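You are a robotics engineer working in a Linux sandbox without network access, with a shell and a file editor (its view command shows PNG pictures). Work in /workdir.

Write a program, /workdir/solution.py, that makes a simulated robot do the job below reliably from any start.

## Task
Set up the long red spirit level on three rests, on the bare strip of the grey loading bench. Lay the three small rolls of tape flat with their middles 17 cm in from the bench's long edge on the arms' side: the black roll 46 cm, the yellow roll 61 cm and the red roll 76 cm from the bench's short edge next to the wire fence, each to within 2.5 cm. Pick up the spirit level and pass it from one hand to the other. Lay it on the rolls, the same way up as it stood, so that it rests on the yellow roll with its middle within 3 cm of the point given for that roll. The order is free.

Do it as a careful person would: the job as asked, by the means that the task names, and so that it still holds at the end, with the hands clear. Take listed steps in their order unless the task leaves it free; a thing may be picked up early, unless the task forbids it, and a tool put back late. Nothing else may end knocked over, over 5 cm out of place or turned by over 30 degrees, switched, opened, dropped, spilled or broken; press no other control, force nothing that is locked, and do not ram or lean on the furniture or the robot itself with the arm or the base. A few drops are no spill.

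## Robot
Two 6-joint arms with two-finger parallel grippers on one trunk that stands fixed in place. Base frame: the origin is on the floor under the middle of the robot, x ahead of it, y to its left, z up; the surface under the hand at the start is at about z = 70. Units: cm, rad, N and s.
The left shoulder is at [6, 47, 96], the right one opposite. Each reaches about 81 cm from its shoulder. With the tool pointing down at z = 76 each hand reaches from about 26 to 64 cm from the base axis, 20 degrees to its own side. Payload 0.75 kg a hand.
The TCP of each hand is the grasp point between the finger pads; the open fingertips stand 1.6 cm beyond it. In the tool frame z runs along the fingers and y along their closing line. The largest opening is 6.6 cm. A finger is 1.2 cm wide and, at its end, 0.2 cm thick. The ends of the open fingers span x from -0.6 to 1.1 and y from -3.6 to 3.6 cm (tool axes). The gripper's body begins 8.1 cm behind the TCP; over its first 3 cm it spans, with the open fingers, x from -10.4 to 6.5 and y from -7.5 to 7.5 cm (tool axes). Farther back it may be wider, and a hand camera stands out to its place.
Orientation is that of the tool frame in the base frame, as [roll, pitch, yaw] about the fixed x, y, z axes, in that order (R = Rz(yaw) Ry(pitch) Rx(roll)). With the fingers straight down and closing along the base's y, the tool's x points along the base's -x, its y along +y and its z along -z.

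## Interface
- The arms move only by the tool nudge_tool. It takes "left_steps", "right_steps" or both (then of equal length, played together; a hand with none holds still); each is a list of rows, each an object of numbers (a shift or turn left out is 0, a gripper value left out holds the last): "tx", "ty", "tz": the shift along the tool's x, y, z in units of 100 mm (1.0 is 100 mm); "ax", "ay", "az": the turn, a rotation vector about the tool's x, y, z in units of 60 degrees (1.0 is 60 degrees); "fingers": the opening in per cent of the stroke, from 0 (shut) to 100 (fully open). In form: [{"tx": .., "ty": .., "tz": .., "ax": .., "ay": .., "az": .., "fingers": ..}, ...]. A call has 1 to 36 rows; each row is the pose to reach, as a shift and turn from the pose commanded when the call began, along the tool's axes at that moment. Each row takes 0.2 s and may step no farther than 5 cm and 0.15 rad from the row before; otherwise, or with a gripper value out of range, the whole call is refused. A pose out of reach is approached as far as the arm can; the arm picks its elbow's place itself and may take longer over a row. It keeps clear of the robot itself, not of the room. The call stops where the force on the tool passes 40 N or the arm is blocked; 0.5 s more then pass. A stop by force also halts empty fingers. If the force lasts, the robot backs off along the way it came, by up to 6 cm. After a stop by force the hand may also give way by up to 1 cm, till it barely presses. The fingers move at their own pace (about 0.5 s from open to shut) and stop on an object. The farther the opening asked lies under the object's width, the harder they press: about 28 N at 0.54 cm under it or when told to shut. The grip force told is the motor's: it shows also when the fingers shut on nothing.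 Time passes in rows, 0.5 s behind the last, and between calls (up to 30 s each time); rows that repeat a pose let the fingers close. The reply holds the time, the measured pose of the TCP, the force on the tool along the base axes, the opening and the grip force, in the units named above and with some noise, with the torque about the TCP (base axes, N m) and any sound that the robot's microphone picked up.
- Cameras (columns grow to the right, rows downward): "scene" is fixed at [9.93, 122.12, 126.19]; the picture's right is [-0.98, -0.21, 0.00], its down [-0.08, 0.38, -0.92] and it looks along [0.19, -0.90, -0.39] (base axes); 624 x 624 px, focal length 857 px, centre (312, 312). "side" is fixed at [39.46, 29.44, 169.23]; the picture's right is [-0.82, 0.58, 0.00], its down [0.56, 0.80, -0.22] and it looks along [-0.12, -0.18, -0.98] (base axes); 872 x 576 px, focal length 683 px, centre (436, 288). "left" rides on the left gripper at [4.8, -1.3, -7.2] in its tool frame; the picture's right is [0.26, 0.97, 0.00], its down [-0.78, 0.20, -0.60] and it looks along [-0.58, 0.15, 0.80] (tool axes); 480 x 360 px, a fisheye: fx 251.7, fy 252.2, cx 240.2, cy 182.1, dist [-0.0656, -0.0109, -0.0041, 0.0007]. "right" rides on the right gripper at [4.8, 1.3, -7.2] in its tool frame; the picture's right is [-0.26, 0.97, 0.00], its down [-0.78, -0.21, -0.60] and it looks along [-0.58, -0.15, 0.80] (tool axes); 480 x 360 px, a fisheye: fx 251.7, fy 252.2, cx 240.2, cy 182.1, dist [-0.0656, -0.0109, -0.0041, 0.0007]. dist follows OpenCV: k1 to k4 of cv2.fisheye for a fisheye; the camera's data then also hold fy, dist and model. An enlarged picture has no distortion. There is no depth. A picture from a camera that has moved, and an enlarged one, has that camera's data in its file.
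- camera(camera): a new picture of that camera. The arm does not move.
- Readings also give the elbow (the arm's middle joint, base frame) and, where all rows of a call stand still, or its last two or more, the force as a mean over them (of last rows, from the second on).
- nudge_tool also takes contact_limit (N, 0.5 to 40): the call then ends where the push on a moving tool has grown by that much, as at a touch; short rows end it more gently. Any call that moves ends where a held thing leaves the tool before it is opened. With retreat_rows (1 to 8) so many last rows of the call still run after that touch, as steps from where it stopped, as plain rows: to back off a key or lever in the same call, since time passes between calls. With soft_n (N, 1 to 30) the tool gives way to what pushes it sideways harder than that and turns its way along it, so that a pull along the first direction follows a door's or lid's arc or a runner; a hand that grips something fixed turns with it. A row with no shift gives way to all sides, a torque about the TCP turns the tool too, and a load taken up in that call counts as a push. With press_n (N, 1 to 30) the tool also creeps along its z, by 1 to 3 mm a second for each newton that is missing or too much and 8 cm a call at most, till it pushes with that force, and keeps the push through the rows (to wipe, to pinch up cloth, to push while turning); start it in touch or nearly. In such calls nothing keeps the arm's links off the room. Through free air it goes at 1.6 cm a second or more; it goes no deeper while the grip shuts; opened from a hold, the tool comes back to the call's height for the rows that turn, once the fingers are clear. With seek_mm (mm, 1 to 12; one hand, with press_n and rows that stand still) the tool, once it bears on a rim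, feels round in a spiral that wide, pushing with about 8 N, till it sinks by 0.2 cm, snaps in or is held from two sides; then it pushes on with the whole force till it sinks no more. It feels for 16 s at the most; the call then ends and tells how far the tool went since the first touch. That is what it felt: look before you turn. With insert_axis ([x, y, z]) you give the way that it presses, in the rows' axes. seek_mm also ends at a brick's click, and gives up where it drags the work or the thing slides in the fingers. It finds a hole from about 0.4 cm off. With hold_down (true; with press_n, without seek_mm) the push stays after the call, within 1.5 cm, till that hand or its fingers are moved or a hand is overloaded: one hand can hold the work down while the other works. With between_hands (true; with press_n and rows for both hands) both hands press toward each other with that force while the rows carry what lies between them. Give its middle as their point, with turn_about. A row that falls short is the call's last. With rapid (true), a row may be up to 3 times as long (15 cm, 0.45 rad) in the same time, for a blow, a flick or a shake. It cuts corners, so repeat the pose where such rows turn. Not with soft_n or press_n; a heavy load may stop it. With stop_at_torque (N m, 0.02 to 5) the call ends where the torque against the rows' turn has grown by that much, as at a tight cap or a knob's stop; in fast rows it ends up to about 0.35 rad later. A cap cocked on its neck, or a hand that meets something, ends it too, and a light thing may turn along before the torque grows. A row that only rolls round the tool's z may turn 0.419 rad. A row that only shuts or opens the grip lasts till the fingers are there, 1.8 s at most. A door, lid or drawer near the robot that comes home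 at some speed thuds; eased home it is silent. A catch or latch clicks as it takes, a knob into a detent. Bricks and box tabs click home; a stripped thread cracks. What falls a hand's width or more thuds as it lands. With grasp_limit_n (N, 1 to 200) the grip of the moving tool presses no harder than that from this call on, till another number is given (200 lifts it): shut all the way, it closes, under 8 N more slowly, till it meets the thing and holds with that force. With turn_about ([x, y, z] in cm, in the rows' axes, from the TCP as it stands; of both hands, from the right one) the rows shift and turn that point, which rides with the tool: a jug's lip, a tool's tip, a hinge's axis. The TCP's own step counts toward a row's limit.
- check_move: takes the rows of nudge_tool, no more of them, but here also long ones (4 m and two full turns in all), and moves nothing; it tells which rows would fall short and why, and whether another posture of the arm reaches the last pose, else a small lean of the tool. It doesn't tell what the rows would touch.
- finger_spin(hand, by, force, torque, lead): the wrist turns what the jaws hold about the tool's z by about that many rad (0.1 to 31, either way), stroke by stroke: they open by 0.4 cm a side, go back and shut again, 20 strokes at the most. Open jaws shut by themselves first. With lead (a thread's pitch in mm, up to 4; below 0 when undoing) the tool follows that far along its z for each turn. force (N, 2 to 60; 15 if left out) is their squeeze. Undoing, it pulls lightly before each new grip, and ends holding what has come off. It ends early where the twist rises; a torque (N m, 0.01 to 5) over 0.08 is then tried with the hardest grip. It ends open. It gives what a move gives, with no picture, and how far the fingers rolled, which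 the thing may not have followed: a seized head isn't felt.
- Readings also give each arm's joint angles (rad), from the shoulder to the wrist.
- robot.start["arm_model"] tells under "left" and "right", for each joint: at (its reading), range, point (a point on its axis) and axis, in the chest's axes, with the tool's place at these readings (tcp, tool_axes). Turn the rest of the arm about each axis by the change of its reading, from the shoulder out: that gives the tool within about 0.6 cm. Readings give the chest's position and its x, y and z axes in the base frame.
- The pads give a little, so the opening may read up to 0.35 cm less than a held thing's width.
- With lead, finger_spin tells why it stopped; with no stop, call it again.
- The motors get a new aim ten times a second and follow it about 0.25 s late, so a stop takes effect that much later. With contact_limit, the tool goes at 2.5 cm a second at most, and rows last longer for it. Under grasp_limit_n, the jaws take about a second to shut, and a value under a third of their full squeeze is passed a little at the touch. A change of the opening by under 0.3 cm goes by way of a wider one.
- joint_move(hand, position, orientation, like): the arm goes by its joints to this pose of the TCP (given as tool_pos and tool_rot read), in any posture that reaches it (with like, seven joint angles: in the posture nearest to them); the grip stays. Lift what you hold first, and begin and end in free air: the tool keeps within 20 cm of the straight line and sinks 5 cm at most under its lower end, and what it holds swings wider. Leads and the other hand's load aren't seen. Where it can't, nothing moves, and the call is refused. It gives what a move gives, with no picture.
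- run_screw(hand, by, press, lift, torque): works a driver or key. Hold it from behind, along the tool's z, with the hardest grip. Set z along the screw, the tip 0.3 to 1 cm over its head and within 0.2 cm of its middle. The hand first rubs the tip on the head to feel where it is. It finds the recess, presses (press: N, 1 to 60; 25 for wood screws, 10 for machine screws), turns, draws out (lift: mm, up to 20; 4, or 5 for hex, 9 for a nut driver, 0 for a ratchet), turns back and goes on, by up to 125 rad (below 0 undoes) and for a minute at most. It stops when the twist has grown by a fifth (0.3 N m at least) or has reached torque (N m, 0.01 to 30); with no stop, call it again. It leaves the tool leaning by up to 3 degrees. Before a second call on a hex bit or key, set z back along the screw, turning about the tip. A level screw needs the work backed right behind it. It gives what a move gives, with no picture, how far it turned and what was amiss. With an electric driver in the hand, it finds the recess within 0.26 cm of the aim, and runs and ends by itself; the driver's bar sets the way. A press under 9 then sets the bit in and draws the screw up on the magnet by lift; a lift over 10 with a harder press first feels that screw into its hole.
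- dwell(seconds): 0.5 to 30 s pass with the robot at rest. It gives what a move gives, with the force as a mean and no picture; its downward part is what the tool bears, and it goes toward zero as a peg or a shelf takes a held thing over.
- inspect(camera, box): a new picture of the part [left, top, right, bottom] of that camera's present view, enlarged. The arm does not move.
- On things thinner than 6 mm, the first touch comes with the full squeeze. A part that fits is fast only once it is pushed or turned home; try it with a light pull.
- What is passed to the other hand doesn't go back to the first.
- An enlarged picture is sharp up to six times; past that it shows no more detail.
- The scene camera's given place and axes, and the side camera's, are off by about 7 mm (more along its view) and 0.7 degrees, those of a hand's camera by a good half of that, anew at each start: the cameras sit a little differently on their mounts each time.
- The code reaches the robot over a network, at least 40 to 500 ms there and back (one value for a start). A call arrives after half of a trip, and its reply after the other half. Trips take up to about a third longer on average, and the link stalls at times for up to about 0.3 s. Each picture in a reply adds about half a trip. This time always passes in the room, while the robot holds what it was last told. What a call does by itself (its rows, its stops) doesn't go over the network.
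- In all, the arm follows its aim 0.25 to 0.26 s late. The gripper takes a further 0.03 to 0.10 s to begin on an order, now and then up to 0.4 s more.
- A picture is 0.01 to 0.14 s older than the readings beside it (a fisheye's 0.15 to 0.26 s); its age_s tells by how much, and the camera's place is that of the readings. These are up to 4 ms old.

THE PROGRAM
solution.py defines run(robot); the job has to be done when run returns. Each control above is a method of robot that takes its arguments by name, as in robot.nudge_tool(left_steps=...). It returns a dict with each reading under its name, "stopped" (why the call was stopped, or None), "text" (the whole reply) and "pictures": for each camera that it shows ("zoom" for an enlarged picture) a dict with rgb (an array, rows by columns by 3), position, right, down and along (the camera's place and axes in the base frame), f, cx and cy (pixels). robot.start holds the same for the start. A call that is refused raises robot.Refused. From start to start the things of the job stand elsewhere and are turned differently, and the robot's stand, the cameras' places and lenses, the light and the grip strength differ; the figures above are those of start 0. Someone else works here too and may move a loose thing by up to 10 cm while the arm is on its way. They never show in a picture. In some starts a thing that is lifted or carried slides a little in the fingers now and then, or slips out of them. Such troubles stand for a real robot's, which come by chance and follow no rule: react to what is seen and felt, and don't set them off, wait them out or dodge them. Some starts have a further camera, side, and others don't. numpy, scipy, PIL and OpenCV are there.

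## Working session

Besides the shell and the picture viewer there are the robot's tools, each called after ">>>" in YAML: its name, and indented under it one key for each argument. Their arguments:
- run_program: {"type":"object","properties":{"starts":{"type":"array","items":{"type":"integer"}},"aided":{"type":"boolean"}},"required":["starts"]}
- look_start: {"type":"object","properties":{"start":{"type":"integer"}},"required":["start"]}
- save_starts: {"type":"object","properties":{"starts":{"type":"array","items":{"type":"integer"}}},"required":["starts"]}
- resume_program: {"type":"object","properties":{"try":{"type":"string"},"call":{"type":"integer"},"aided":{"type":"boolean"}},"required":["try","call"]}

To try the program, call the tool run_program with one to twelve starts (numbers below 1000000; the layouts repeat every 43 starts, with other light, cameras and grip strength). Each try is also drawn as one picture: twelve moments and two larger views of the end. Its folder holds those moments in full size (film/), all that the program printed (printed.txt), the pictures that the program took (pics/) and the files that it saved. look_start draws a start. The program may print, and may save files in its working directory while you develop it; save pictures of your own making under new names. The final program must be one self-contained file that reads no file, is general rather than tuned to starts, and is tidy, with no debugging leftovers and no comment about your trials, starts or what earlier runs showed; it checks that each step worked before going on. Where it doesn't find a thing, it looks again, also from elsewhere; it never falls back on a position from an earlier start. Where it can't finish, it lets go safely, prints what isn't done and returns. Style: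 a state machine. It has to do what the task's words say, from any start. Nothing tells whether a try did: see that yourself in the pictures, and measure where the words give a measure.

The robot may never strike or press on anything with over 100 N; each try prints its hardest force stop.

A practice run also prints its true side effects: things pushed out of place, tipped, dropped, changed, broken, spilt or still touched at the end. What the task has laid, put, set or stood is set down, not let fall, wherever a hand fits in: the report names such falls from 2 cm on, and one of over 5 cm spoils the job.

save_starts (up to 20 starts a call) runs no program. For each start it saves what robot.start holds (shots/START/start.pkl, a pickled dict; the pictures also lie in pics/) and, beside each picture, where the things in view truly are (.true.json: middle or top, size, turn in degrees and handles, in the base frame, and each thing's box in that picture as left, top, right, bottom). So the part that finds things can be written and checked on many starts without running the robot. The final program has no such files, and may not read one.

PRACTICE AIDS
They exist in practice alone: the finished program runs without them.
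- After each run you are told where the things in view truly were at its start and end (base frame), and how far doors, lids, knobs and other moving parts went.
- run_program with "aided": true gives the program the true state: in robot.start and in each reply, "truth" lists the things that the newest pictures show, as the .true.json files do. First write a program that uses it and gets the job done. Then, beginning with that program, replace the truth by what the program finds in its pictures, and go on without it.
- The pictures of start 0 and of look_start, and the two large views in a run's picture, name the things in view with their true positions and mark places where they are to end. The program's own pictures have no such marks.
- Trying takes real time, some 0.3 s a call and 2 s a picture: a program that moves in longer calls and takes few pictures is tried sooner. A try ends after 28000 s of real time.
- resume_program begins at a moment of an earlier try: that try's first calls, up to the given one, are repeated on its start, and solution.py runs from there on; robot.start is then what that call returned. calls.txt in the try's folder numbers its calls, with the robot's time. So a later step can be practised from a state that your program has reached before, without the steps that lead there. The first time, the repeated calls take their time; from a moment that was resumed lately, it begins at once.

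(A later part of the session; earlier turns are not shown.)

```bash
cd /workdir && ls . dev src runs && wc -l src/* && cat src/p1_head.py src/p2_vision.py
```

```text
.:
dev
my
pics
runs
sheet.py
shots
solution.py
src
src_v0
start0
summ.py

dev:
an1.py
an2.py
an3.py
an4.py
base.py
build.sh
cov.py
cov2.py
e1.py
e2.py
e3.py
fake.py
fing.py
kin.py
lay.py
layouts.json
ov.py
ov2.py
pics.py
piv.py
pnp.py
rec.py
replay.py
sol_007.py
t.py
trace.py
tv.py
vis0.py

runs:
004_start2
005_start2
005_start3
005_start8
006_start20
006_start4
007_start2
007_start3

src:
p1_head.py
p2_vision.py
p3_arm.py
p4_scene.py
p5_plan.py
p6_job.py
  136 src/p1_head.py
  296 src/p2_vision.py
  190 src/p3_arm.py
  212 src/p4_scene.py
  218 src/p5_plan.py
  305 src/p6_job.py
 1357 total
"""Lay three rolls of tape in a row on the bench, pass the spirit level from hand to hand and rest it on them.

Units are cm and rad, in the robot's base frame. The hand cameras find the things and the bench's
edges, and the same pictures calibrate the arms' joint offsets. The job itself is a state machine (Job).
"""
import enum
import itertools
import math
from collections import namedtuple

import cv2
import numpy as np
from scipy.spatial.transform import Rotation

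# The task's measures: from the bench's edge on the arms' side, and from its edge at the fence (to the right).
GOAL_INSET = 17.0
GOAL_ALONG = {"black": 46.0, "yellow": 61.0, "red": 76.0}
ROLLS, LEVEL = tuple(GOAL_ALONG), "level"

# Sizes of the things.
BENCH_TOP, BENCH_LENGTH, STRIP_DEPTH = 70.0, 122.0, 30.0
TRAY_TOP, CELLS_INSET, CELLS_TOP = 80.0, 34.5, 95.5
PLATE_FRONT, PLATE_TOP = 16.5, 83.0
ROLL_RADIUS, ROLL_HOLE, ROLL_HEIGHT = 3.1, 1.7, 1.9
LEVEL_HALF = np.array([22.5, 1.1, 2.6])
LEVEL_RED, LEVEL_NOTCH = 21.65, 2.35

# The gripper. Finger points are (x, distance out from the pad, z) in the tool frame.
FULL_OPENING, TIP, WRIST = 6.6, 1.6, -20.0
HAND_BOXES = (([-3.0, -7.5, -11.0], [3.0, 7.5, -8.1]),  # the fingers' rail
              ([-11.5, -2.6, -15.0], [-3.0, 2.6, -8.8]),  # the bracket on its front
              ([3.0, -2.6, -9.5], [6.8, 2.6, -6.2]),  # the camera
              ([-3.5, -3.5, -23.0], [3.5, 3.5, -11.0]))  # the wrist
FINGER_HULL = np.array([[x, y, z] for z, xs, ys in ((TIP, (-0.3, 0.85), (0.0, 0.3)), (-3.5, (-2.3, 2.4), (0.2, 2.4)),
                                                    (-8.0, (-3.0, 3.0), (0.3, 2.6))) for x in xs for y in ys])
FINGER_EDGES = (([-0.17, 0.0, TIP], [0.8, 0.0, TIP], [0.0, -1.0, 0.3]),
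                ([-0.17, 0.0, TIP], [-1.04, 0.23, -0.9], [-1.0, -1.0, 0.0]),
                ([0.8, 0.22, TIP], [1.31, 1.29, -0.9], [1.0, 1.0, 0.5]))

UP = np.array([0.0, 0.0, 1.0])
Pose = namedtuple("Pose", "pos axes")


# ---------------------------------------------------------------- geometry

def turn(vector):
    """The rotation matrix of a rotation vector."""
    return cv2.Rodrigues(np.asarray(vector, float))[0]


def turn_of(matrix):
    """The rotation vector of a rotation matrix."""
    return Rotation.from_matrix(matrix).as_rotvec()


def compose(outer, inner):
    return Pose(outer.pos + outer.axes @ inner.pos, outer.axes @ inner.axes)


def inverse(pose):
    return Pose(-pose.axes.T @ pose.pos, pose.axes.T)


def place(pose, points):
    """Points given in a pose's own frame, in the outer frame."""
    return np.asarray(points, float) @ pose.axes.T + pose.pos


def within(pose, points):
    """Points of the outer frame, in a pose's own frame."""
    return (np.asarray(points, float) - pose.pos) @ pose.axes


def shifted(pose, shift):
    return Pose(pose.pos + shift, pose.axes)


def backed(tool, distance):
    return shifted(tool, -distance * tool.axes[:, 2])


def blend(first, second, part):
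    return Pose(first.pos + part * (second.pos - first.pos),
                first.axes @ turn(part * turn_of(first.axes.T @ second.axes)))


def flat_pose(x, y, z, yaw=0.0):
    return Pose(np.array([x, y, z], float), turn(yaw * UP))


def yaw_of(pose):
    return math.atan2(pose.axes[1, 0], pose.axes[0, 0])


def tipped(pose, angle):
    """A pose turned about its own x."""
    return Pose(pose.pos, pose.axes @ turn([angle, 0.0, 0.0]))


def tip_of(pose):
    """How far a pose is turned about its own x, to the nearest quarter turn."""
    return round(math.atan2(pose.axes[2, 1], pose.axes[2, 2]) / (math.pi / 2)) * math.pi / 2


def effort(first, second):
    """The length of the way between two poses, with a turn counted like a shift."""
    return max(np.linalg.norm(second.pos - first.pos), 30.0 * np.linalg.norm(turn_of(first.axes.T @ second.axes)))


def tool_axes(heading, lean):
    """Fingers down, leaning forward toward a heading; the hand camera looks that way."""
    return turn(heading * UP) @ turn([0.0, -lean, 0.0]) @ np.diag([-1.0, 1.0, -1.0])


def unit(vectors):
    return vectors / np.maximum(np.linalg.norm(vectors, axis=-1, keepdims=True), 1e-9)


def apart(first, second):
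    """Distance in the horizontal plane."""
    return float(np.hypot(first[0] - second[0], first[1] - second[1]))


def ramp(values, low, high):
    return np.clip((values - low) / (high - low), 0.0, 1.0)


def box_points(low, high, step):
    """A grid of points that fills a box."""
    lines = [np.linspace(a, b, max(2, round((b - a) / step) + 1)) for a, b in zip(low, high)]
    return np.array(list(itertools.product(*lines)))


def finger_points(points, opening, side):
    return (np.asarray(points, float) + [0.0, opening / 2, 0.0]) * [1.0, side, 1.0]


# ---------------------------------------------------------------- pictures

Fit = namedtuple("Fit", "pose support count pixels")
ROLL_SUPPORT = {"black": 0.68, "yellow": 0.62, "red": 0.5}


def sample(image, pixels):
    pixels = np.asarray(pixels, np.float32)
    grid = pixels if pixels.ndim == 3 else pixels[None]
    values = cv2.remap(image, grid[..., 0], grid[..., 1], cv2.INTER_LINEAR)
    return values if pixels.ndim == 3 else values[0]


def flat_grid(xs, ys, z):
    return np.stack(np.broadcast_arrays(xs[:, None], ys[None, :], z), axis=-1)


class View:
    """A picture, its camera model and the best estimate of where the camera was (pose)."""

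    def __init__(self, picture):
        left, _, right = np.linalg.svd(np.column_stack([picture["right"], picture["down"], picture["along"]]))
        self.read = self.pose = Pose(np.array(picture["position"], float), left @ right)
        self.focal = np.array([picture["f"], picture.get("fy", picture["f"])], float)
        self.centre = np.array([picture["cx"], picture["cy"]], float) - 0.5
        self.fisheye = np.array(picture["dist"], float) if picture.get("model") == "fisheye" else None
        rgb = cv2.GaussianBlur(np.asarray(picture["rgb"], np.float32), (0, 0), 0.7)
        rows, columns = np.indices(rgb.shape[:2])
        self.free = np.zeros(rgb.shape[:2], np.float32)
        self.free[3:-3, 3:-3] = 1.0
        if self.fisheye is not None:
            self.free[np.hypot(columns - self.centre[0], rows - self.centre[1]) > 0.92 * self.focal[0]] = 0.0
        self.tone = rgb / self.bench_colour(rgb)
        red, green, blue = np.moveaxis(self.tone, 2, 0)
        self.pale = self.tone.min(axis=2)
        self.redness = (red - green) / (red + green + 0.1)
        self.yellowness = (np.minimum(red, green) - blue) / (np.minimum(red, green) + blue + 0.1)

    def bench_colour(self, rgb):
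        """The colour of the bench, which is the palest large area at its height in front of the robot."""
        pixels = self.project(flat_grid(np.arange(25.0, 60.0), np.arange(-50.0, 50.0), BENCH_TOP)).reshape(-1, 2)
        colours = sample(rgb, pixels)[sample(self.free, pixels) > 0.99]
        if len(colours) < 30:
            colours = rgb[self.free > 0]
        low, high = np.percentile(colours.min(axis=1), [65, 90])
        chosen = colours[(colours.min(axis=1) >= low) & (colours.min(axis=1) <= high)]
        return np.maximum(np.median(chosen, axis=0), 1.0)

    def to_pixels(self, local):
        """Pixels of points given in the camera's own frame."""
        radius = np.maximum(np.hypot(local[..., 0], local[..., 1]), 1e-9)
        angle = np.minimum(np.arctan2(radius, local[..., 2]), 1.45)
        if self.fisheye is None:
            spread = np.tan(angle)
        else:
            spread = angle * np.polyval(np.r_[self.fisheye[::-1], 1.0], angle ** 2)
        return local[..., :2] * (spread / radius)[..., None] * self.focal + self.centre

    def project(self, points):
        return self.to_pixels(within(self.pose, points))

    def rays(self, pixels):
        """Unit rays of pixels, in the camera's own frame."""
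        offset = (pixels - self.centre) / self.focal
        spread = np.linalg.norm(offset, axis=-1)
        angle = np.arctan(spread)
        if self.fisheye is not None:
            for _ in range(12):
                angle = spread / np.polyval(np.r_[self.fisheye[::-1], 1.0], angle ** 2)
        return np.column_stack([unit(offset) * np.sin(angle)[:, None], np.cos(angle)])

    def hide(self, corners, margin):
        """Takes the picture of a convex body out of the area that is searched."""
        points = np.vstack([np.linspace(a, b, 8) for a, b in itertools.combinations(corners, 2)])
        hull = cv2.convexHull(self.project(points).astype(np.int32))
        cv2.fillConvexPoly(self.free, hull, 0.0)
        cv2.polylines(self.free, [hull], True, 0.0, 2 * margin)

    def sees(self, points):
        return sample(self.free, self.project(points)) > 0.99


def straight_edge(start, end, outward, step):
    """Points of an outline, with the direction along it and the one out of the thing."""
    start, end = np.asarray(start, float), np.asarray(end, float)
    count = max(2, round(float(np.linalg.norm(end - start)) / step))
    points = start + (end - start) * ((np.arange(count) + 0.5) / count)[:, None]
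    return np.stack(np.broadcast_arrays(points, unit(end - start), np.asarray(outward, float)))


def match_edges(view, image, outline, reach, least):
    """Looks across an outline for the steepest outward rise. Gives pixels, normals, and masks: seen, matched."""
    points, along, outward = outline
    pixels = view.project(points)
    normals = unit(view.project(points + 0.02 * along) - pixels)[:, ::-1] * [1.0, -1.0]
    normals *= np.sign(np.sum((view.project(points + 0.02 * outward) - pixels) * normals, axis=1))[:, None]
    offsets = np.arange(-reach - 1.5, reach + 1.6, 0.5)
    track = pixels[:, None] + offsets[None, :, None] * normals[:, None]
    profile, free = sample(image, track), sample(view.free, track) > 0.99
    rise = (profile[:, 4:] - profile[:, :-4]) * (free[:, 4:] & free[:, :-4])
    best, index = np.clip(rise.argmax(axis=1), 1, rise.shape[1] - 2), np.arange(len(points))
    before, peak, after = rise[index, best - 1], rise[index, best], rise[index, best + 1]
    offset = offsets[2:-2][best] + 0.25 * (after - before) / np.maximum(2 * peak - before - after, 1e-6)
    middle = len(offsets) // 2
    seen = free[:, middle - 3:middle + 4].all(axis=1)
    matched = seen & (peak > least) & (np.minimum(before, after) > 0) & (peak >= np.maximum(before, after))
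    return pixels + np.where(matched, offset, 0.0)[:, None] * normals, normals, seen, matched


def fit_outline(view, image, outline_of, start, freedom, reaches, least):
    """Moves a thing until its outline lies on the edges in the picture.

    outline_of gives the outline in the thing's frame for an eye in that frame; freedom holds how far it may
    shift along, and turn about, its own axes. Support is the share of the visible outline that found an edge.
    """
    freedom = np.asarray(freedom, float)
    change = np.zeros(6)

    def moved(values):
        return compose(start, Pose((values * freedom)[:3], turn((values * freedom)[3:])))

    for reach in reaches:
        pose = moved(change)
        local = outline_of(within(pose, view.pose.pos))
        outline = place(pose, local[0]), local[1] @ pose.axes.T, local[2] @ pose.axes.T
        pixels, normals, seen, matched = match_edges(view, image, outline, reach, least)
        if matched.sum() < 5:
            return Fit(start, 0.0, 0, pixels[matched])
        points, pixels, normals = local[0][matched], pixels[matched], normals[matched]

        def misses(values):
            return np.sum((view.project(place(moved(values), points)) - pixels) * normals, axis=1)

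        for _ in range(4):
            miss = misses(change)
            slopes = np.column_stack([(misses(change + 1e-3 * step) - miss) / 1e-3 for step in np.eye(6)])
            weighted = slopes / (1 + (miss / max(0.6, reach / 3)) ** 2)[:, None]
            change -= np.linalg.solve(weighted.T @ slopes + np.eye(6), weighted.T @ miss + change)
    close = np.abs(misses(change)) < 1.2
    return Fit(moved(change), close.sum() / seen.sum(), int(close.sum()), pixels[close])


def find_fingers(view, tool, opening):
    """Where the fingertips show the tool to be, as a shift along its own axes; None where they don't show."""
    outline = np.concatenate([straight_edge(finger_points(a, opening, side), finger_points(b, opening, side),
                                            np.multiply(out, [1.0, side, 1.0]), 0.2)[:, 1:-1]
                              for side in (-1, 1) for a, b, out in FINGER_EDGES], axis=1)
    fit = fit_outline(view, view.tone[..., 1].copy(), lambda eye: outline, tool, [0.5, 0.5, 0.5, 0, 0, 0],
                      (24, 14, 7, 3, 2), 0.1)
    return within(tool, fit.pose.pos) if fit.support > 0.7 else None


def roll_outline(eye):
    angles = np.arange(48) * 2 * math.pi / 48
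    outward = np.column_stack([np.cos(angles), np.sin(angles), 0 * angles])
    points = ROLL_RADIUS * outward
    points[outward @ eye < ROLL_RADIUS, 2] = ROLL_HEIGHT
    return np.stack([points, np.cross(UP, outward), outward])


def ring_mean(values, free, inner, outer, step):
    """The mean of a map over a ring round each of its cells, and the share of that ring which is in view."""
    span = np.arange(-math.ceil(outer / step), math.ceil(outer / step) + 1) * step
    radius = np.hypot(span[:, None], span[None, :])
    kernel = ((radius >= inner) & (radius <= outer)).astype(np.float32)
    share = cv2.filter2D(free, -1, kernel / kernel.sum(), borderType=cv2.BORDER_CONSTANT)
    total = cv2.filter2D(values * free, -1, kernel / kernel.sum(), borderType=cv2.BORDER_CONSTANT)
    return total / np.maximum(share, 0.05), share


def find_roll(view, colour, area):
    """The roll of a colour, lying flat within (x, x, y, y): a Fit with the middle of its underside, or None."""
    step = 0.2
    xs, ys = np.arange(area[0] - 5, area[1] + 5, step), np.arange(area[2] - 5, area[3] + 5, step)
    pixels = view.project(flat_grid(xs, ys, BENCH_TOP + ROLL_HEIGHT))
    free = (sample(view.free, pixels) > 0.99).astype(np.float32)
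    if colour == "black":
        tone = sample(view.tone, pixels)
        tape = ramp(-tone.max(axis=2), -0.75, -0.55) * ramp(-np.ptp(tone, axis=2), -0.2, -0.1)
        core = ramp(tone[..., 0] - tone[..., 2], 0.04, 0.16) * ramp(-sample(view.redness, pixels), -0.25, -0.15)
        unlike = 1 - ring_mean(core, free, ROLL_HOLE, ROLL_HOLE + 0.35, step)[0]
    else:
        tape = (ramp(sample(view.redness, pixels), 0.15, 0.28) if colour == "red" else
                ramp(sample(view.yellowness, pixels), 0.15, 0.3) * ramp(sample(view.tone, pixels)[..., 0], 0.4, 0.7))
        unlike = ring_mean(tape, free, 0.0, ROLL_HOLE - 0.3, step)[0]
    body, share = ring_mean(tape, free, ROLL_HOLE + 0.55, ROLL_RADIUS - 0.15, step)
    around = ring_mean(tape, free, ROLL_RADIUS + 0.4, ROLL_RADIUS + 1.2, step)[0]
    score = (body - 0.8 * unlike - 0.6 * around) * ramp(share, 0.25, 0.6)
    for _ in range(3):
        row, column = np.unravel_index(score.argmax(), score.shape)
        if score[row, column] < 0.15:
            break
        guess = flat_pose(xs[row], ys[column], BENCH_TOP)
        size = view.focal[0] / np.linalg.norm(guess.pos - view.pose.pos)
        fit = fit_outline(view, view.pale, roll_outline, guess, [1, 1, 1, 0, 0, 0], (max(3.0, 0.7 * size), 3, 2), 0.06)
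        if fit.support > ROLL_SUPPORT[colour] and fit.count >= 16 and np.linalg.norm(fit.pose.pos - guess.pos) < 3.0:
            return fit
        score[np.hypot(xs[:, None] - xs[row], ys[None, :] - ys[column]) < 2.0] = 0.0
    return None


def level_outline(eye):
    """The outline of the level's red part; its x runs along it and its z through the vial."""
    edges = []
    facing = {(axis, sign): sign * eye[axis] > LEVEL_HALF[axis] for axis in (1, 2) for sign in (-1, 1)}
    for side, top, end in itertools.product((-1, 1), repeat=3):
        corner = LEVEL_HALF * [0, side, top]
        if facing[1, side] != facing[2, top]:
            near = LEVEL_NOTCH + 0.5 if top > 0 else 0.0
            edges.append(straight_edge(corner + [end * near, 0, 0], corner + [end * (LEVEL_RED - 0.5), 0, 0],
                                       [0, side, top], 0.8))
    for (axis, sign), end in itertools.product([key for key in facing if facing[key]], (-1, 1)):
        middle = np.array([end * LEVEL_RED, 0.0, 0.0]) + sign * LEVEL_HALF[axis] * np.eye(3)[axis]
        half = 0.8 * LEVEL_HALF[3 - axis] * np.eye(3)[3 - axis]
        edges.append(straight_edge(middle - half, middle + half, [end, 0, 0], 0.5))
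    if facing[2, 1] and abs(eye[0]) > LEVEL_NOTCH:
        rim = np.array([math.copysign(LEVEL_NOTCH, eye[0]), 0.0, LEVEL_HALF[2]])
        edges.append(straight_edge(rim - [0, 0.4, 0], rim + [0, 0.4, 0], [-rim[0], 0, 0], 0.3))
    return np.concatenate(edges, axis=1) if edges else np.zeros((3, 1, 3))


def centre_level(view, guess, near):
    """Slides the level along its axis to where its ends and its vial show, else to a point. Gives a score too."""
    step = 0.3
    run = np.arange(-110.0, 110.0, step)
    body, vial = (place(guess, run[:, None] * [1.0, 0.0, 0.0] + height * UP) for height in (2.1, 1.4))
    red = np.sign(sample(view.redness, view.project(body)) - 0.22) * view.sees(body)
    green = (sample(view.yellowness * (view.redness < 0.02), view.project(vial)) > 0.3) * view.sees(vial)
    reach = np.abs(np.arange(-90, 91)) * step
    score = (np.convolve(red, (reach > LEVEL_NOTCH) * np.sign(LEVEL_RED - reach), "same")
             + 5.0 * np.convolve(green, np.maximum(1.0 - (reach / 3.0) ** 2, 0.0), "same")
             - 0.6 * np.abs(run - within(guess, near)[0]))
    return score.max(), shifted(guess, run[score.argmax()] * guess.axes[:, 0])


def fit_level(view, guess, freedom):
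    """The level near a pose: a Fit, or None."""
    fit = fit_outline(view, -view.redness, level_outline, guess, freedom, (20, 10, 5), 0.05)
    fit = fit_outline(view, -view.redness, level_outline, centre_level(view, fit.pose, guess.pos)[1], freedom, (8, 4, 2), 0.05)
    return fit if fit.support > 0.55 and fit.count >= 25 else None


def find_level(view, area, near, base, lying):
    """The level on a surface at the height base, standing or else lying on a side: a Fit, or None."""
    step = 0.3
    height, width = 2 * LEVEL_HALF[[1, 2] if lying else [2, 1]]
    xs, ys = np.arange(area[0], area[1], step), np.arange(area[2], area[3], step)
    red = ((view.redness > 0.22) * view.free).astype(np.float32)
    solid = np.logical_and.reduce([sample(red, view.project(flat_grid(xs, ys, base + part * height))) > 0.5
                                   for part in (0.1, 0.5, 0.9)])
    cells = flat_grid(xs, ys, base)[solid][:, :2]
    if len(cells) * step ** 2 < 6 * width:
        return None
    bands = []
    for yaw in np.radians(np.arange(0.0, 180.0, 1.0)):
        across = cells @ [-math.sin(yaw), math.cos(yaw)]
        counts = np.convolve(np.bincount(((across - across.min()) / step).astype(int)), np.ones(round(width / step)))
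        bands.append((counts.max(), yaw, across.min() + (counts.argmax() + 1) * step - width / 2))
    _, yaw, across = max(bands)
    line = flat_pose(-across * math.sin(yaw), across * math.cos(yaw), base + height / 2, yaw)
    tips = (-math.pi / 2, math.pi / 2) if lying else (0.0,)
    _, guess = max((centre_level(view, tipped(line, tip), near) for tip in tips), key=lambda option: option[0])
    return fit_level(view, guess, [1.0, 0.03, 1.5, 0.0, 0.1, 0.002] if lying else [1.0, 1.5, 0.03, 0.0, 0.002, 0.1])


def find_bench_edge(view, edge, length, slack):
    """Pixels of one of the bench's edges, or None. The edge runs along the pose's x; the bench lies toward its y."""
    step = 0.25
    along, across = np.arange(1.0, length - 1.0, 0.5), np.arange(-slack - 1.0, slack + 1.0, step)
    pixels = view.project(place(edge, flat_grid(along, across, 0.0)))
    plain = (view.free * (view.redness < 0.1) * (view.yellowness < 0.2)).astype(np.float32)
    usable = cv2.erode((sample(plain, pixels) > 0.99).astype(np.uint8), np.ones((1, 7), np.uint8))[:, 2:-2]
    pale = sample(view.pale, pixels)
    rise = ramp(pale[:, 4:] - pale[:, :-4], 0.04, 0.25) * ramp(pale[:, 4:], 0.6, 0.8) * usable
    rows, columns = np.nonzero(rise)
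    if len(rows) < 20:
        return None
    lines = []
    for slope in np.arange(-1.0, 1.001, 0.025) * min(0.16, 0.02 * slack):
        offset = across[2:-2][columns] - slope * along[rows]
        votes = np.convolve(np.bincount(((offset - offset.min()) / step).astype(int), rise[rows, columns]), [1, 2, 1], "same")
        lines.append((votes.max(), slope, offset.min() + (votes.argmax() + 0.5) * step))
    _, slope, offset = max(lines)
    guess = compose(edge, flat_pose(0.0, offset, 0.0, math.atan(slope)))
    outline = straight_edge([1.0, 0, 0], [length - 1.0, 0, 0], [0, -1, 0], 1.0)
    points = place(guess, outline[0])
    keep = np.linalg.norm(points - view.pose.pos, axis=1) < 50.0
    for side in (-0.8, 0.8):
        keep &= sample(plain, view.project(points + side * guess.axes[:, 1])) > 0.99
    keep &= sample(view.pale, view.project(points + 0.8 * guess.axes[:, 1])) > 0.65
    if keep.sum() < 10:
        return None
    fit = fit_outline(view, -view.pale, lambda eye: outline[:, keep], guess, [0, 1.0, 0, 0, 0, 0.05], (4, 2), 0.05)
    return fit.pixels if fit.support > 0.5 and fit.count >= 10 else None
```

```bash
cd /workdir && cat src/p3_arm.py src/p4_scene.py
```

```text
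# ---------------------------------------------------------------- arms

JOINTS = [0, 1, 3, 4, 5, 6]
JOINT_LAG = np.array([0.003, 0.015, 0.008, 0.002, 0.004, 0.003])
MAX_ROWS, MAX_ROW_SHIFT, MAX_ROW_TURN = 36, 4.8, 0.14


class Trouble(Exception):
    """A step didn't work."""


class Arm:
    """One arm: its kinematics, its last readings and the errors that the pictures showed in them."""

    def __init__(self, start, name):
        model, chest = start["arm_model"][name], np.array(start["chest position"], float)
        left, _, right = np.linalg.svd(np.array(model["tool_axes"], float).T)
        self.name, self.side = name, 1.0 if name == "left" else -1.0
        self.zero, self.limits = np.array(model["at"])[JOINTS], np.array(model["range"])[JOINTS]
        self.points, self.hinges = np.array(model["point"])[JOINTS] + chest, unit(np.array(model["axis"])[JOINTS])
        self.home = Pose(np.array(model["tcp"]) + chest, left @ right)
        self.errors = np.zeros(12)  # six joint offsets, the shift of the arm's foot, the turn of its camera
        self.finger_shifts = []
        self.lag = np.zeros(6)  # how far friction keeps each joint behind its command
        self.strain = np.zeros(6)  # what a load or a touch has added to that
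        self.read(start)

    def read(self, reply):
        tool = Pose(np.array(reply[self.name + "_tool_pos"], float),
                    Rotation.from_euler("xyz", reply[self.name + "_tool_rot"]).as_matrix())
        joints = np.array(reply[self.name + "_joint angles"], float)[JOINTS]
        refined = self.solve_chain(tool, joints)
        self.joints = joints if refined is None or np.abs(refined - joints).max() > 0.01 else refined
        self.opening = float(reply[self.name + "_width"])

    def chain(self, joints):
        """The tool's pose at these joint angles, and a point on each joint's axis and its direction."""
        link, points, hinges = Pose(np.zeros(3), np.eye(3)), [], []
        for point, hinge, angle in zip(self.points, self.hinges, joints - self.zero):
            points.append(place(link, point))
            hinges.append(link.axes @ hinge)
            rotation = turn(hinge * angle)
            link = compose(link, Pose(point - rotation @ point, rotation))
        return compose(link, self.home), np.array(points), np.array(hinges)

    def solve_chain(self, goal, joints):
        lever = 20.0
        for _ in range(30):
            tool, points, hinges = self.chain(joints)
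            miss = np.r_[goal.pos - tool.pos, lever * turn_of(goal.axes @ tool.axes.T)]
            if np.linalg.norm(miss) < 0.005:
                return joints
            slopes = np.vstack([np.cross(hinges, tool.pos - points).T, lever * hinges.T])
            step = np.linalg.solve(slopes.T @ slopes + 0.3 * np.eye(6), slopes.T @ miss)
            joints = np.clip(joints + step * min(1.0, 0.5 / np.abs(step).max()), *self.limits.T)
        return None

    def solve(self, goal, seed):
        """The joint readings at which the tool truly is at a pose, or None."""
        joints = self.solve_chain(shifted(goal, -self.errors[6:9]), seed + self.errors[:6])
        return None if joints is None else joints - self.errors[:6]

    def tool_at(self, joints):
        return shifted(self.chain(joints + self.errors[:6])[0], self.errors[6:9])

    @property
    def tool(self):
        """Where the tool truly is."""
        return self.tool_at(self.joints)

    def camera(self, joints, mount):
        """The camera's true pose, and its shift and turn for each of the errors."""
        tool, points, hinges = self.chain(joints + self.errors[:6])
        tip, rotation = TIP * UP, turn(self.errors[9:])
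        shift = np.median(self.finger_shifts, axis=0) if self.finger_shifts else np.zeros(3)
        pose = compose(tool, Pose(tip + rotation @ (mount.pos - shift - tip), rotation @ mount.axes))
        turns = np.vstack([hinges, np.zeros((3, 3)), tool.axes.T])
        shifts = np.vstack([np.cross(hinges, pose.pos - points), np.eye(3),
                            np.cross(tool.axes.T, pose.pos - place(tool, tip))])
        return shifted(pose, self.errors[6:9]), shifts, turns

    def spare_reach(self, goal):
        """How much farther the arm could stretch from a pose."""
        span = np.linalg.norm(self.points[2] - self.points[1]) + np.linalg.norm(self.points[4] - self.points[2])
        return span - np.linalg.norm(place(goal, WRIST * UP) - self.points[1]) - 1.2

    def posture(self, goal):
        """Joint readings for a pose with the elbow up and room to move in every joint, or None."""
        if self.spare_reach(goal) < 0.0:
            return None
        joints = self.solve(goal, self.zero)
        if joints is None or joints[4] < 0.3 or np.min(np.abs(joints[:, None] - self.limits)) < 0.12:
            return None
        return joints

    def rows(self, waypoints, speed):
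        """Rows that lead the tool through the waypoints in straight lines, each joint ahead by its lag."""
        poses, last = [], self.tool
        for goal in waypoints:
            count = max(1, math.ceil(effort(last, goal) / (0.2 * speed)))
            poses += [blend(last, goal, (index + 1) / count) for index in range(count)]
            last = goal
        if len(poses) > 1:
            poses.insert(-1, blend(poses[-2], poses[-1], 0.67))
        joints, lag = self.joints, self.lag
        origin = inverse(self.chain(joints + lag)[0])
        steps = [Pose(np.zeros(3), np.eye(3))]
        for pose in poses:
            reached = self.solve(pose, joints)
            if reached is None:
                raise Trouble(f"the {self.name} hand can't reach its way")
            joints, lag = reached, np.clip(lag + 5.0 * (reached - joints), -JOINT_LAG, JOINT_LAG)
            step, before = compose(origin, self.chain(joints + lag)[0]), steps[-1]
            parts = math.ceil(max(np.linalg.norm(step.pos - before.pos) / MAX_ROW_SHIFT,
                                  np.linalg.norm(turn_of(before.axes.T @ step.axes)) / MAX_ROW_TURN, 1e-6))
            steps += [blend(before, step, (index + 1) / parts) for index in range(parts)]
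        return steps[1:], joints + lag


class Body:
    """The robot's two arms and its cameras."""

    def __init__(self, robot):
        self.robot = robot
        self.left, self.right = self.arms = [Arm(robot.start, name) for name in ("left", "right")]

    def other(self, arm):
        return self.left if arm is self.right else self.right

    def call(self, control, **arguments):
        try:
            reply = getattr(self.robot, control)(**arguments)
        except self.robot.Refused as refusal:
            raise Trouble(f"{control} was refused: {refusal}") from refusal
        if "left_tool_pos" in reply:
            for arm in self.arms:
                arm.read(reply)
        return reply

    def move(self, paths, speed=15.0, opening=None):
        """Leads each arm through its waypoints at a speed in cm/s. Raises Trouble where the robot stops."""
        plans = {arm: arm.rows(waypoints, speed) for arm, waypoints in paths.items()}
        count = max(len(steps) for steps, _ in plans.values()) + 1
        for first in range(0, count, MAX_ROWS):
            arguments = {}
            for arm, (steps, _) in plans.items():
                steps = steps + steps[-1:] * (count - len(steps))
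                origin = inverse(steps[first - 1]) if first else Pose(np.zeros(3), np.eye(3))
                arguments[arm.name + "_steps"] = [self.row(compose(origin, step), opening)
                                                  for step in steps[first:first + MAX_ROWS]]
            stopped = self.call("nudge_tool", **arguments)["stopped"]
            if stopped:
                for arm in plans:
                    arm.lag, arm.strain = np.zeros(6), np.zeros(6)
                raise Trouble(f"the move was stopped: {stopped}")
        for arm, (_, command) in plans.items():
            arm.lag = np.clip(command - arm.joints, -JOINT_LAG, JOINT_LAG)
            arm.strain = arm.strain + command - arm.joints - arm.lag

    @staticmethod
    def row(step, opening):
        values = np.r_[step.pos / 10.0, turn_of(step.axes) / math.radians(60.0)]
        row = dict(zip(("tx", "ty", "tz", "ax", "ay", "az"), values.tolist()))
        if opening is not None:
            row["fingers"] = float(np.clip(100.0 * opening / FULL_OPENING, 0.0, 100.0))
        return row

    def settle(self, arm, goal, tolerance):
        """Takes up what is left of the way to a pose, without pressing hard. Gives the distance that remains."""
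        misses = [np.linalg.norm(arm.tool.pos - goal.pos)]
        while misses[-1] > tolerance and len(misses) < 5 and sum(misses[1:]) < 1.2:
            self.move({arm: [goal]}, speed=5.0)
            misses.append(np.linalg.norm(arm.tool.pos - goal.pos))
        return misses[-1]

    def relax(self, arm):
        """Stops an arm pressing on what it touches."""
        arm.lag, arm.strain = arm.lag + arm.strain, np.zeros(6)
        self.move({arm: [arm.tool]})

    def fingers(self, arm, *openings):
        """Moves the fingers through some openings, with the arm at rest."""
        still = Pose(np.zeros(3), np.eye(3))
        self.call("nudge_tool", **{arm.name + "_steps": [self.row(still, opening) for opening in openings + openings[-1:]]})

    def picture(self, camera):
        self.call("dwell", seconds=0.5)
        return View(self.call("camera", camera=camera)["pictures"][camera])



# ---------------------------------------------------------------- what the pictures show

ERROR_SPREAD = np.array([0.03, 0.02, 0.02, 0.07, 0.05, 0.07, 0.4, 0.4, 0.5, 0.007, 0.007, 0.007])
LEVEL_CORNERS = box_points(-LEVEL_HALF, LEVEL_HALF, 100.0)
ROLL_POINTS = roll_outline(np.zeros(3))[0, ::3] * [1.0, 1.0, 0.0]
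CLOTH_GRID = flat_grid(np.arange(20.0, 70.0, 0.7), np.arange(-70.0, 70.0, 0.7), BENCH_TOP + ROLL_HEIGHT).reshape(-1, 3)


class Shot:
    """A picture from a hand camera, and what was measured in it."""

    def __init__(self, arm, view):
        self.arm, self.view, self.joints = arm, view, arm.joints
        self.mount = compose(inverse(arm.chain(arm.joints)[0]), view.read)
        self.unhidden = view.free
        self.marks = {}  # number of a roll's resting place: the vector from the camera to it
        self.edges = {}  # 0 for the bench's long edge, 1 for its short one: rays along it
        self.level = None

    def camera(self):
        return self.arm.camera(self.joints, self.mount)

    def on_bench(self, local):
        """Where a line of sight meets the bench."""
        camera = self.camera()[0]
        sight = camera.axes @ local
        return (camera.pos + sight * (BENCH_TOP - camera.pos[2]) / sight[2])[:2]


class Scene:
    """The bench and the things on it. Each new picture also refines the errors of the arms' readings."""

    def __init__(self, body):
        self.body = body
        self.bench = flat_pose(30.0, -BENCH_LENGTH / 2, BENCH_TOP)  # its corner at the fence; a first guess
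        self.slack = 15.0  # how far from that its edges are looked for
        self.shots = []
        self.marks = []  # places where a roll has been seen at rest
        self.mark_of = {}
        self.level = None
        self.level_rests = [(BENCH_TOP, False)]  # the ways it may rest: (height of its underside, on a side)
        self.last_known = {}  # thing: its pose when track of it was lost
        self.cloth = np.zeros(len(CLOTH_GRID), bool)

    def pose(self, thing):
        """Where a thing is, or None."""
        if thing == LEVEL:
            return self.level
        return flat_pose(*self.marks[self.mark_of[thing]], BENCH_TOP) if thing in self.mark_of else None

    def pose_in(self, shot, thing):
        """Where one picture alone puts a thing, or None."""
        if thing == LEVEL:
            return shot.level
        local = shot.marks.get(self.mark_of.get(thing))
        return None if local is None else flat_pose(*shot.on_bench(local), BENCH_TOP)

    def goal(self, thing):
        if thing == LEVEL:
            return compose(self.goal("yellow"), flat_pose(0.0, 0.0, ROLL_HEIGHT + LEVEL_HALF[2], math.pi / 2))
        return compose(self.bench, flat_pose(GOAL_INSET, GOAL_ALONG[thing], 0.0))

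    def forget(self, thing, near):
        """A thing has to be seen anew; it is expected near a pose."""
        self.last_known[thing] = near
        self.mark_of.pop(thing, None)
        if thing == LEVEL:
            self.level = None

    def rolls_under(self, level):
        poses = {colour: self.pose(colour) or self.last_known.get(colour) for colour in ROLLS}
        return [colour for colour, pose in poses.items() if pose is not None
                and np.all(np.abs(within(tipped(level, -tip_of(level)), pose.pos)[:2]) < [LEVEL_HALF[0], ROLL_RADIUS - 0.6])]

    def area(self):
        corners = place(self.bench, [[x, y, 0] for x in (0, STRIP_DEPTH) for y in (0, BENCH_LENGTH)])
        low, high = corners.min(axis=0) - self.slack, corners.max(axis=0) + self.slack
        return low[0], high[0], low[1], high[1]

    def shoot(self, arm):
        """Takes a picture with a hand's camera, and leaves the fingers of both hands out of it."""
        view = self.body.picture(arm.name)
        shot = Shot(arm, view)
        shift = find_fingers(view, arm.chain(arm.joints)[0], arm.opening) if arm.opening > FULL_OPENING - 0.3 else None
        if shift is not None:
            arm.finger_shifts.append(shift)
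        view.pose = shot.camera()[0]
        for hand, side in itertools.product(self.body.arms, (-1, 1)):
            corners = place(hand.tool, finger_points(FINGER_HULL, hand.opening, side))
            if hand is arm or within(view.pose, corners)[:, 2].min() > 3.0:
                view.hide(corners, 4 if arm.finger_shifts else 14)
        return shot

    def measure(self, shot):
        """Finds the level, the bench's edges, the rolls and the cloth in a picture."""
        view = shot.view
        view.pose, view.free = shot.camera()[0], shot.unhidden.copy()
        shot.marks, shot.edges = {}, {}
        self.measure_level(shot)
        if self.level is not None:
            view.hide(place(self.level, LEVEL_CORNERS), 2)
        edges = ((compose(self.bench, flat_pose(0, BENCH_LENGTH, 0, -math.pi / 2)), BENCH_LENGTH), (self.bench, STRIP_DEPTH))
        for index, (edge, length) in enumerate(edges):
            pixels = find_bench_edge(view, edge, length, self.slack)
            if pixels is not None:
                shot.edges[index] = view.rays(pixels)
        for colour in ROLLS:
            self.measure_roll(shot, colour)
        seen = view.sees(CLOTH_GRID) & (np.linalg.norm(CLOTH_GRID - view.pose.pos, axis=1) < 35.0)
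        self.cloth[seen] = sample(view.yellowness, view.project(CLOTH_GRID))[seen] > 0.4
        if self.pose("yellow"):
            self.cloth[np.linalg.norm(CLOTH_GRID - self.pose("yellow").pos, axis=1) < 2 * ROLL_RADIUS] = False
        if shot not in self.shots:
            self.shots.append(shot)

    def measure_level(self, shot):
        known = self.level or self.last_known.get(LEVEL) or self.goal(LEVEL)
        options = []
        for base, lying in self.level_rests:
            fit = find_level(shot.view, self.area(), known.pos, base, lying)
            if fit and (len(self.level_rests) == 1 or bool(self.rolls_under(fit.pose)) == (base > BENCH_TOP)):
                as_before = abs(fit.pose.pos[2] - known.pos[2]) < 0.7 and tip_of(fit.pose) == tip_of(known)
                options.append((fit.support + 0.15 * as_before, fit))
        fit = max(options, key=lambda option: option[0])[1] if options else None
        shot.level = fit.pose if fit else None
        if fit and (self.level is None or fit.count >= 40 or (fit.support > 0.8 and effort(fit.pose, known) > 2.5)):
            self.level = fit.pose

    def measure_roll(self, shot, colour):
        view, known = shot.view, self.pose(colour)
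        fit = find_roll(view, colour, self.area())
        if fit is None:
            if known and np.linalg.norm(known.pos - view.pose.pos) < 30.0 and view.sees(place(known, ROLL_POINTS)).all():
                self.forget(colour, known)
            return
        local = within(view.pose, fit.pose.pos)
        distance, spot = np.linalg.norm(local), shot.on_bench(local)
        if distance < 50.0:
            if known is None or apart(known.pos, spot) > 0.015 * distance + 0.35 * self.slack:
                self.mark_of[colour] = len(self.marks)
                self.marks.append(spot)
            shot.marks[self.mark_of[colour]] = local

    def equations(self, shot, size):
        """How far a picture's measurements miss, and how that changes with each unknown, both in spreads."""
        camera, shifts, turns = shot.camera()
        first = 12 * self.body.arms.index(shot.arm)

        def block(weights, sights, targets):
            slopes = np.zeros((len(weights), size))
            slopes[:, first:first + 12] = weights @ shifts.T + np.cross(sights, weights) @ turns.T
            return np.sum(weights * (camera.pos + sights - targets), axis=1), slopes

        for mark, local in shot.marks.items():
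            sight = camera.axes @ local
            distance, aside = np.linalg.norm(sight), unit(np.cross(sight, [0.0, 1.0, 0.0]))
            spreads = [0.06 + 0.003 * distance] * 2 + [0.1 + 0.0007 * distance ** 2]
            weights = np.array([aside, np.cross(unit(sight), aside), unit(sight)]) / np.array(spreads)[:, None]
            misses, slopes = block(weights, sight, np.r_[self.marks[mark], BENCH_TOP])
            slopes[:, 27 + 2 * mark:29 + 2 * mark] = -weights[:, :2]
            yield misses, slopes
        for index, local in shot.edges.items():
            rays, normal = local @ camera.axes.T, self.bench.axes[:, index]
            sights = rays * ((BENCH_TOP - camera.pos[2]) / rays[:, 2])[:, None]
            weights = normal - np.outer(rays @ normal / rays[:, 2], UP)
            spreads = (0.06 + 0.003 * np.linalg.norm(sights, axis=1)) * math.sqrt(len(rays) / 4)
            weights /= (np.linalg.norm(weights, axis=1) * spreads)[:, None]
            misses, slopes = block(weights, sights, self.bench.pos)
            slopes[:, 24:26] = -weights[:, :2]
            slopes[:, 26] = -np.cross(camera.pos + sights - self.bench.pos, weights)[:, 2]
            yield misses, slopes

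    def adjust(self, tolerances=(4.0, 2.0, 2.0)):
        """Fits the arms' errors, the bench and the rolls' places to all pictures, with little weight on outliers."""
        size = 27 + 2 * len(self.marks)
        spread = np.r_[ERROR_SPREAD, ERROR_SPREAD, 20.0, 20.0, 0.1, np.full(size - 27, 20.0)]
        for tolerance in tolerances:
            normal = np.diag(1 / spread ** 2)
            pull = np.r_[self.body.left.errors, self.body.right.errors, np.zeros(size - 24)] / spread ** 2
            for shot in self.shots:
                for misses, slopes in self.equations(shot, size):
                    weight = 1 / (1 + np.sum(misses ** 2) / tolerance ** 2)
                    normal += weight * slopes.T @ slopes
                    pull += weight * slopes.T @ misses
            step = -np.linalg.solve(normal, pull)
            for index, arm in enumerate(self.body.arms):
                arm.errors = arm.errors + step[12 * index:12 * index + 12]
            self.bench = flat_pose(*(self.bench.pos[:2] + step[24:26]), BENCH_TOP, yaw_of(self.bench) + step[26])
            self.marks = [mark + change for mark, change in zip(self.marks, step[27:].reshape(-1, 2))]

    def calibrate(self, shots):
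        """Works out a set of first pictures: roughly, and then again with the errors known."""
        for self.slack, tolerances in ((15.0, (200.0, 60.0, 20.0, 8.0, 4.0, 2.0)), (4.0, (8.0, 4.0, 2.0)), (1.5, (4.0, 2.0))):
            self.marks, self.mark_of = [], {}
            for shot in shots:
                self.measure(shot)
            self.adjust(tolerances)

    def look(self, arm):
        shot = self.shoot(arm)
        self.measure(shot)
        self.adjust()
        return shot

    def follow_level(self, arm, guess):
        """Where a hand's camera shows the level while it is held."""
        fit = fit_level(self.shoot(arm).view, guess, [1.0, 0.4, 0.7, 0.0, 0.1, 0.03])
        if fit is None:
            raise Trouble(f"the {arm.name} hand's camera doesn't show the level where it is held")
        return fit.pose
```

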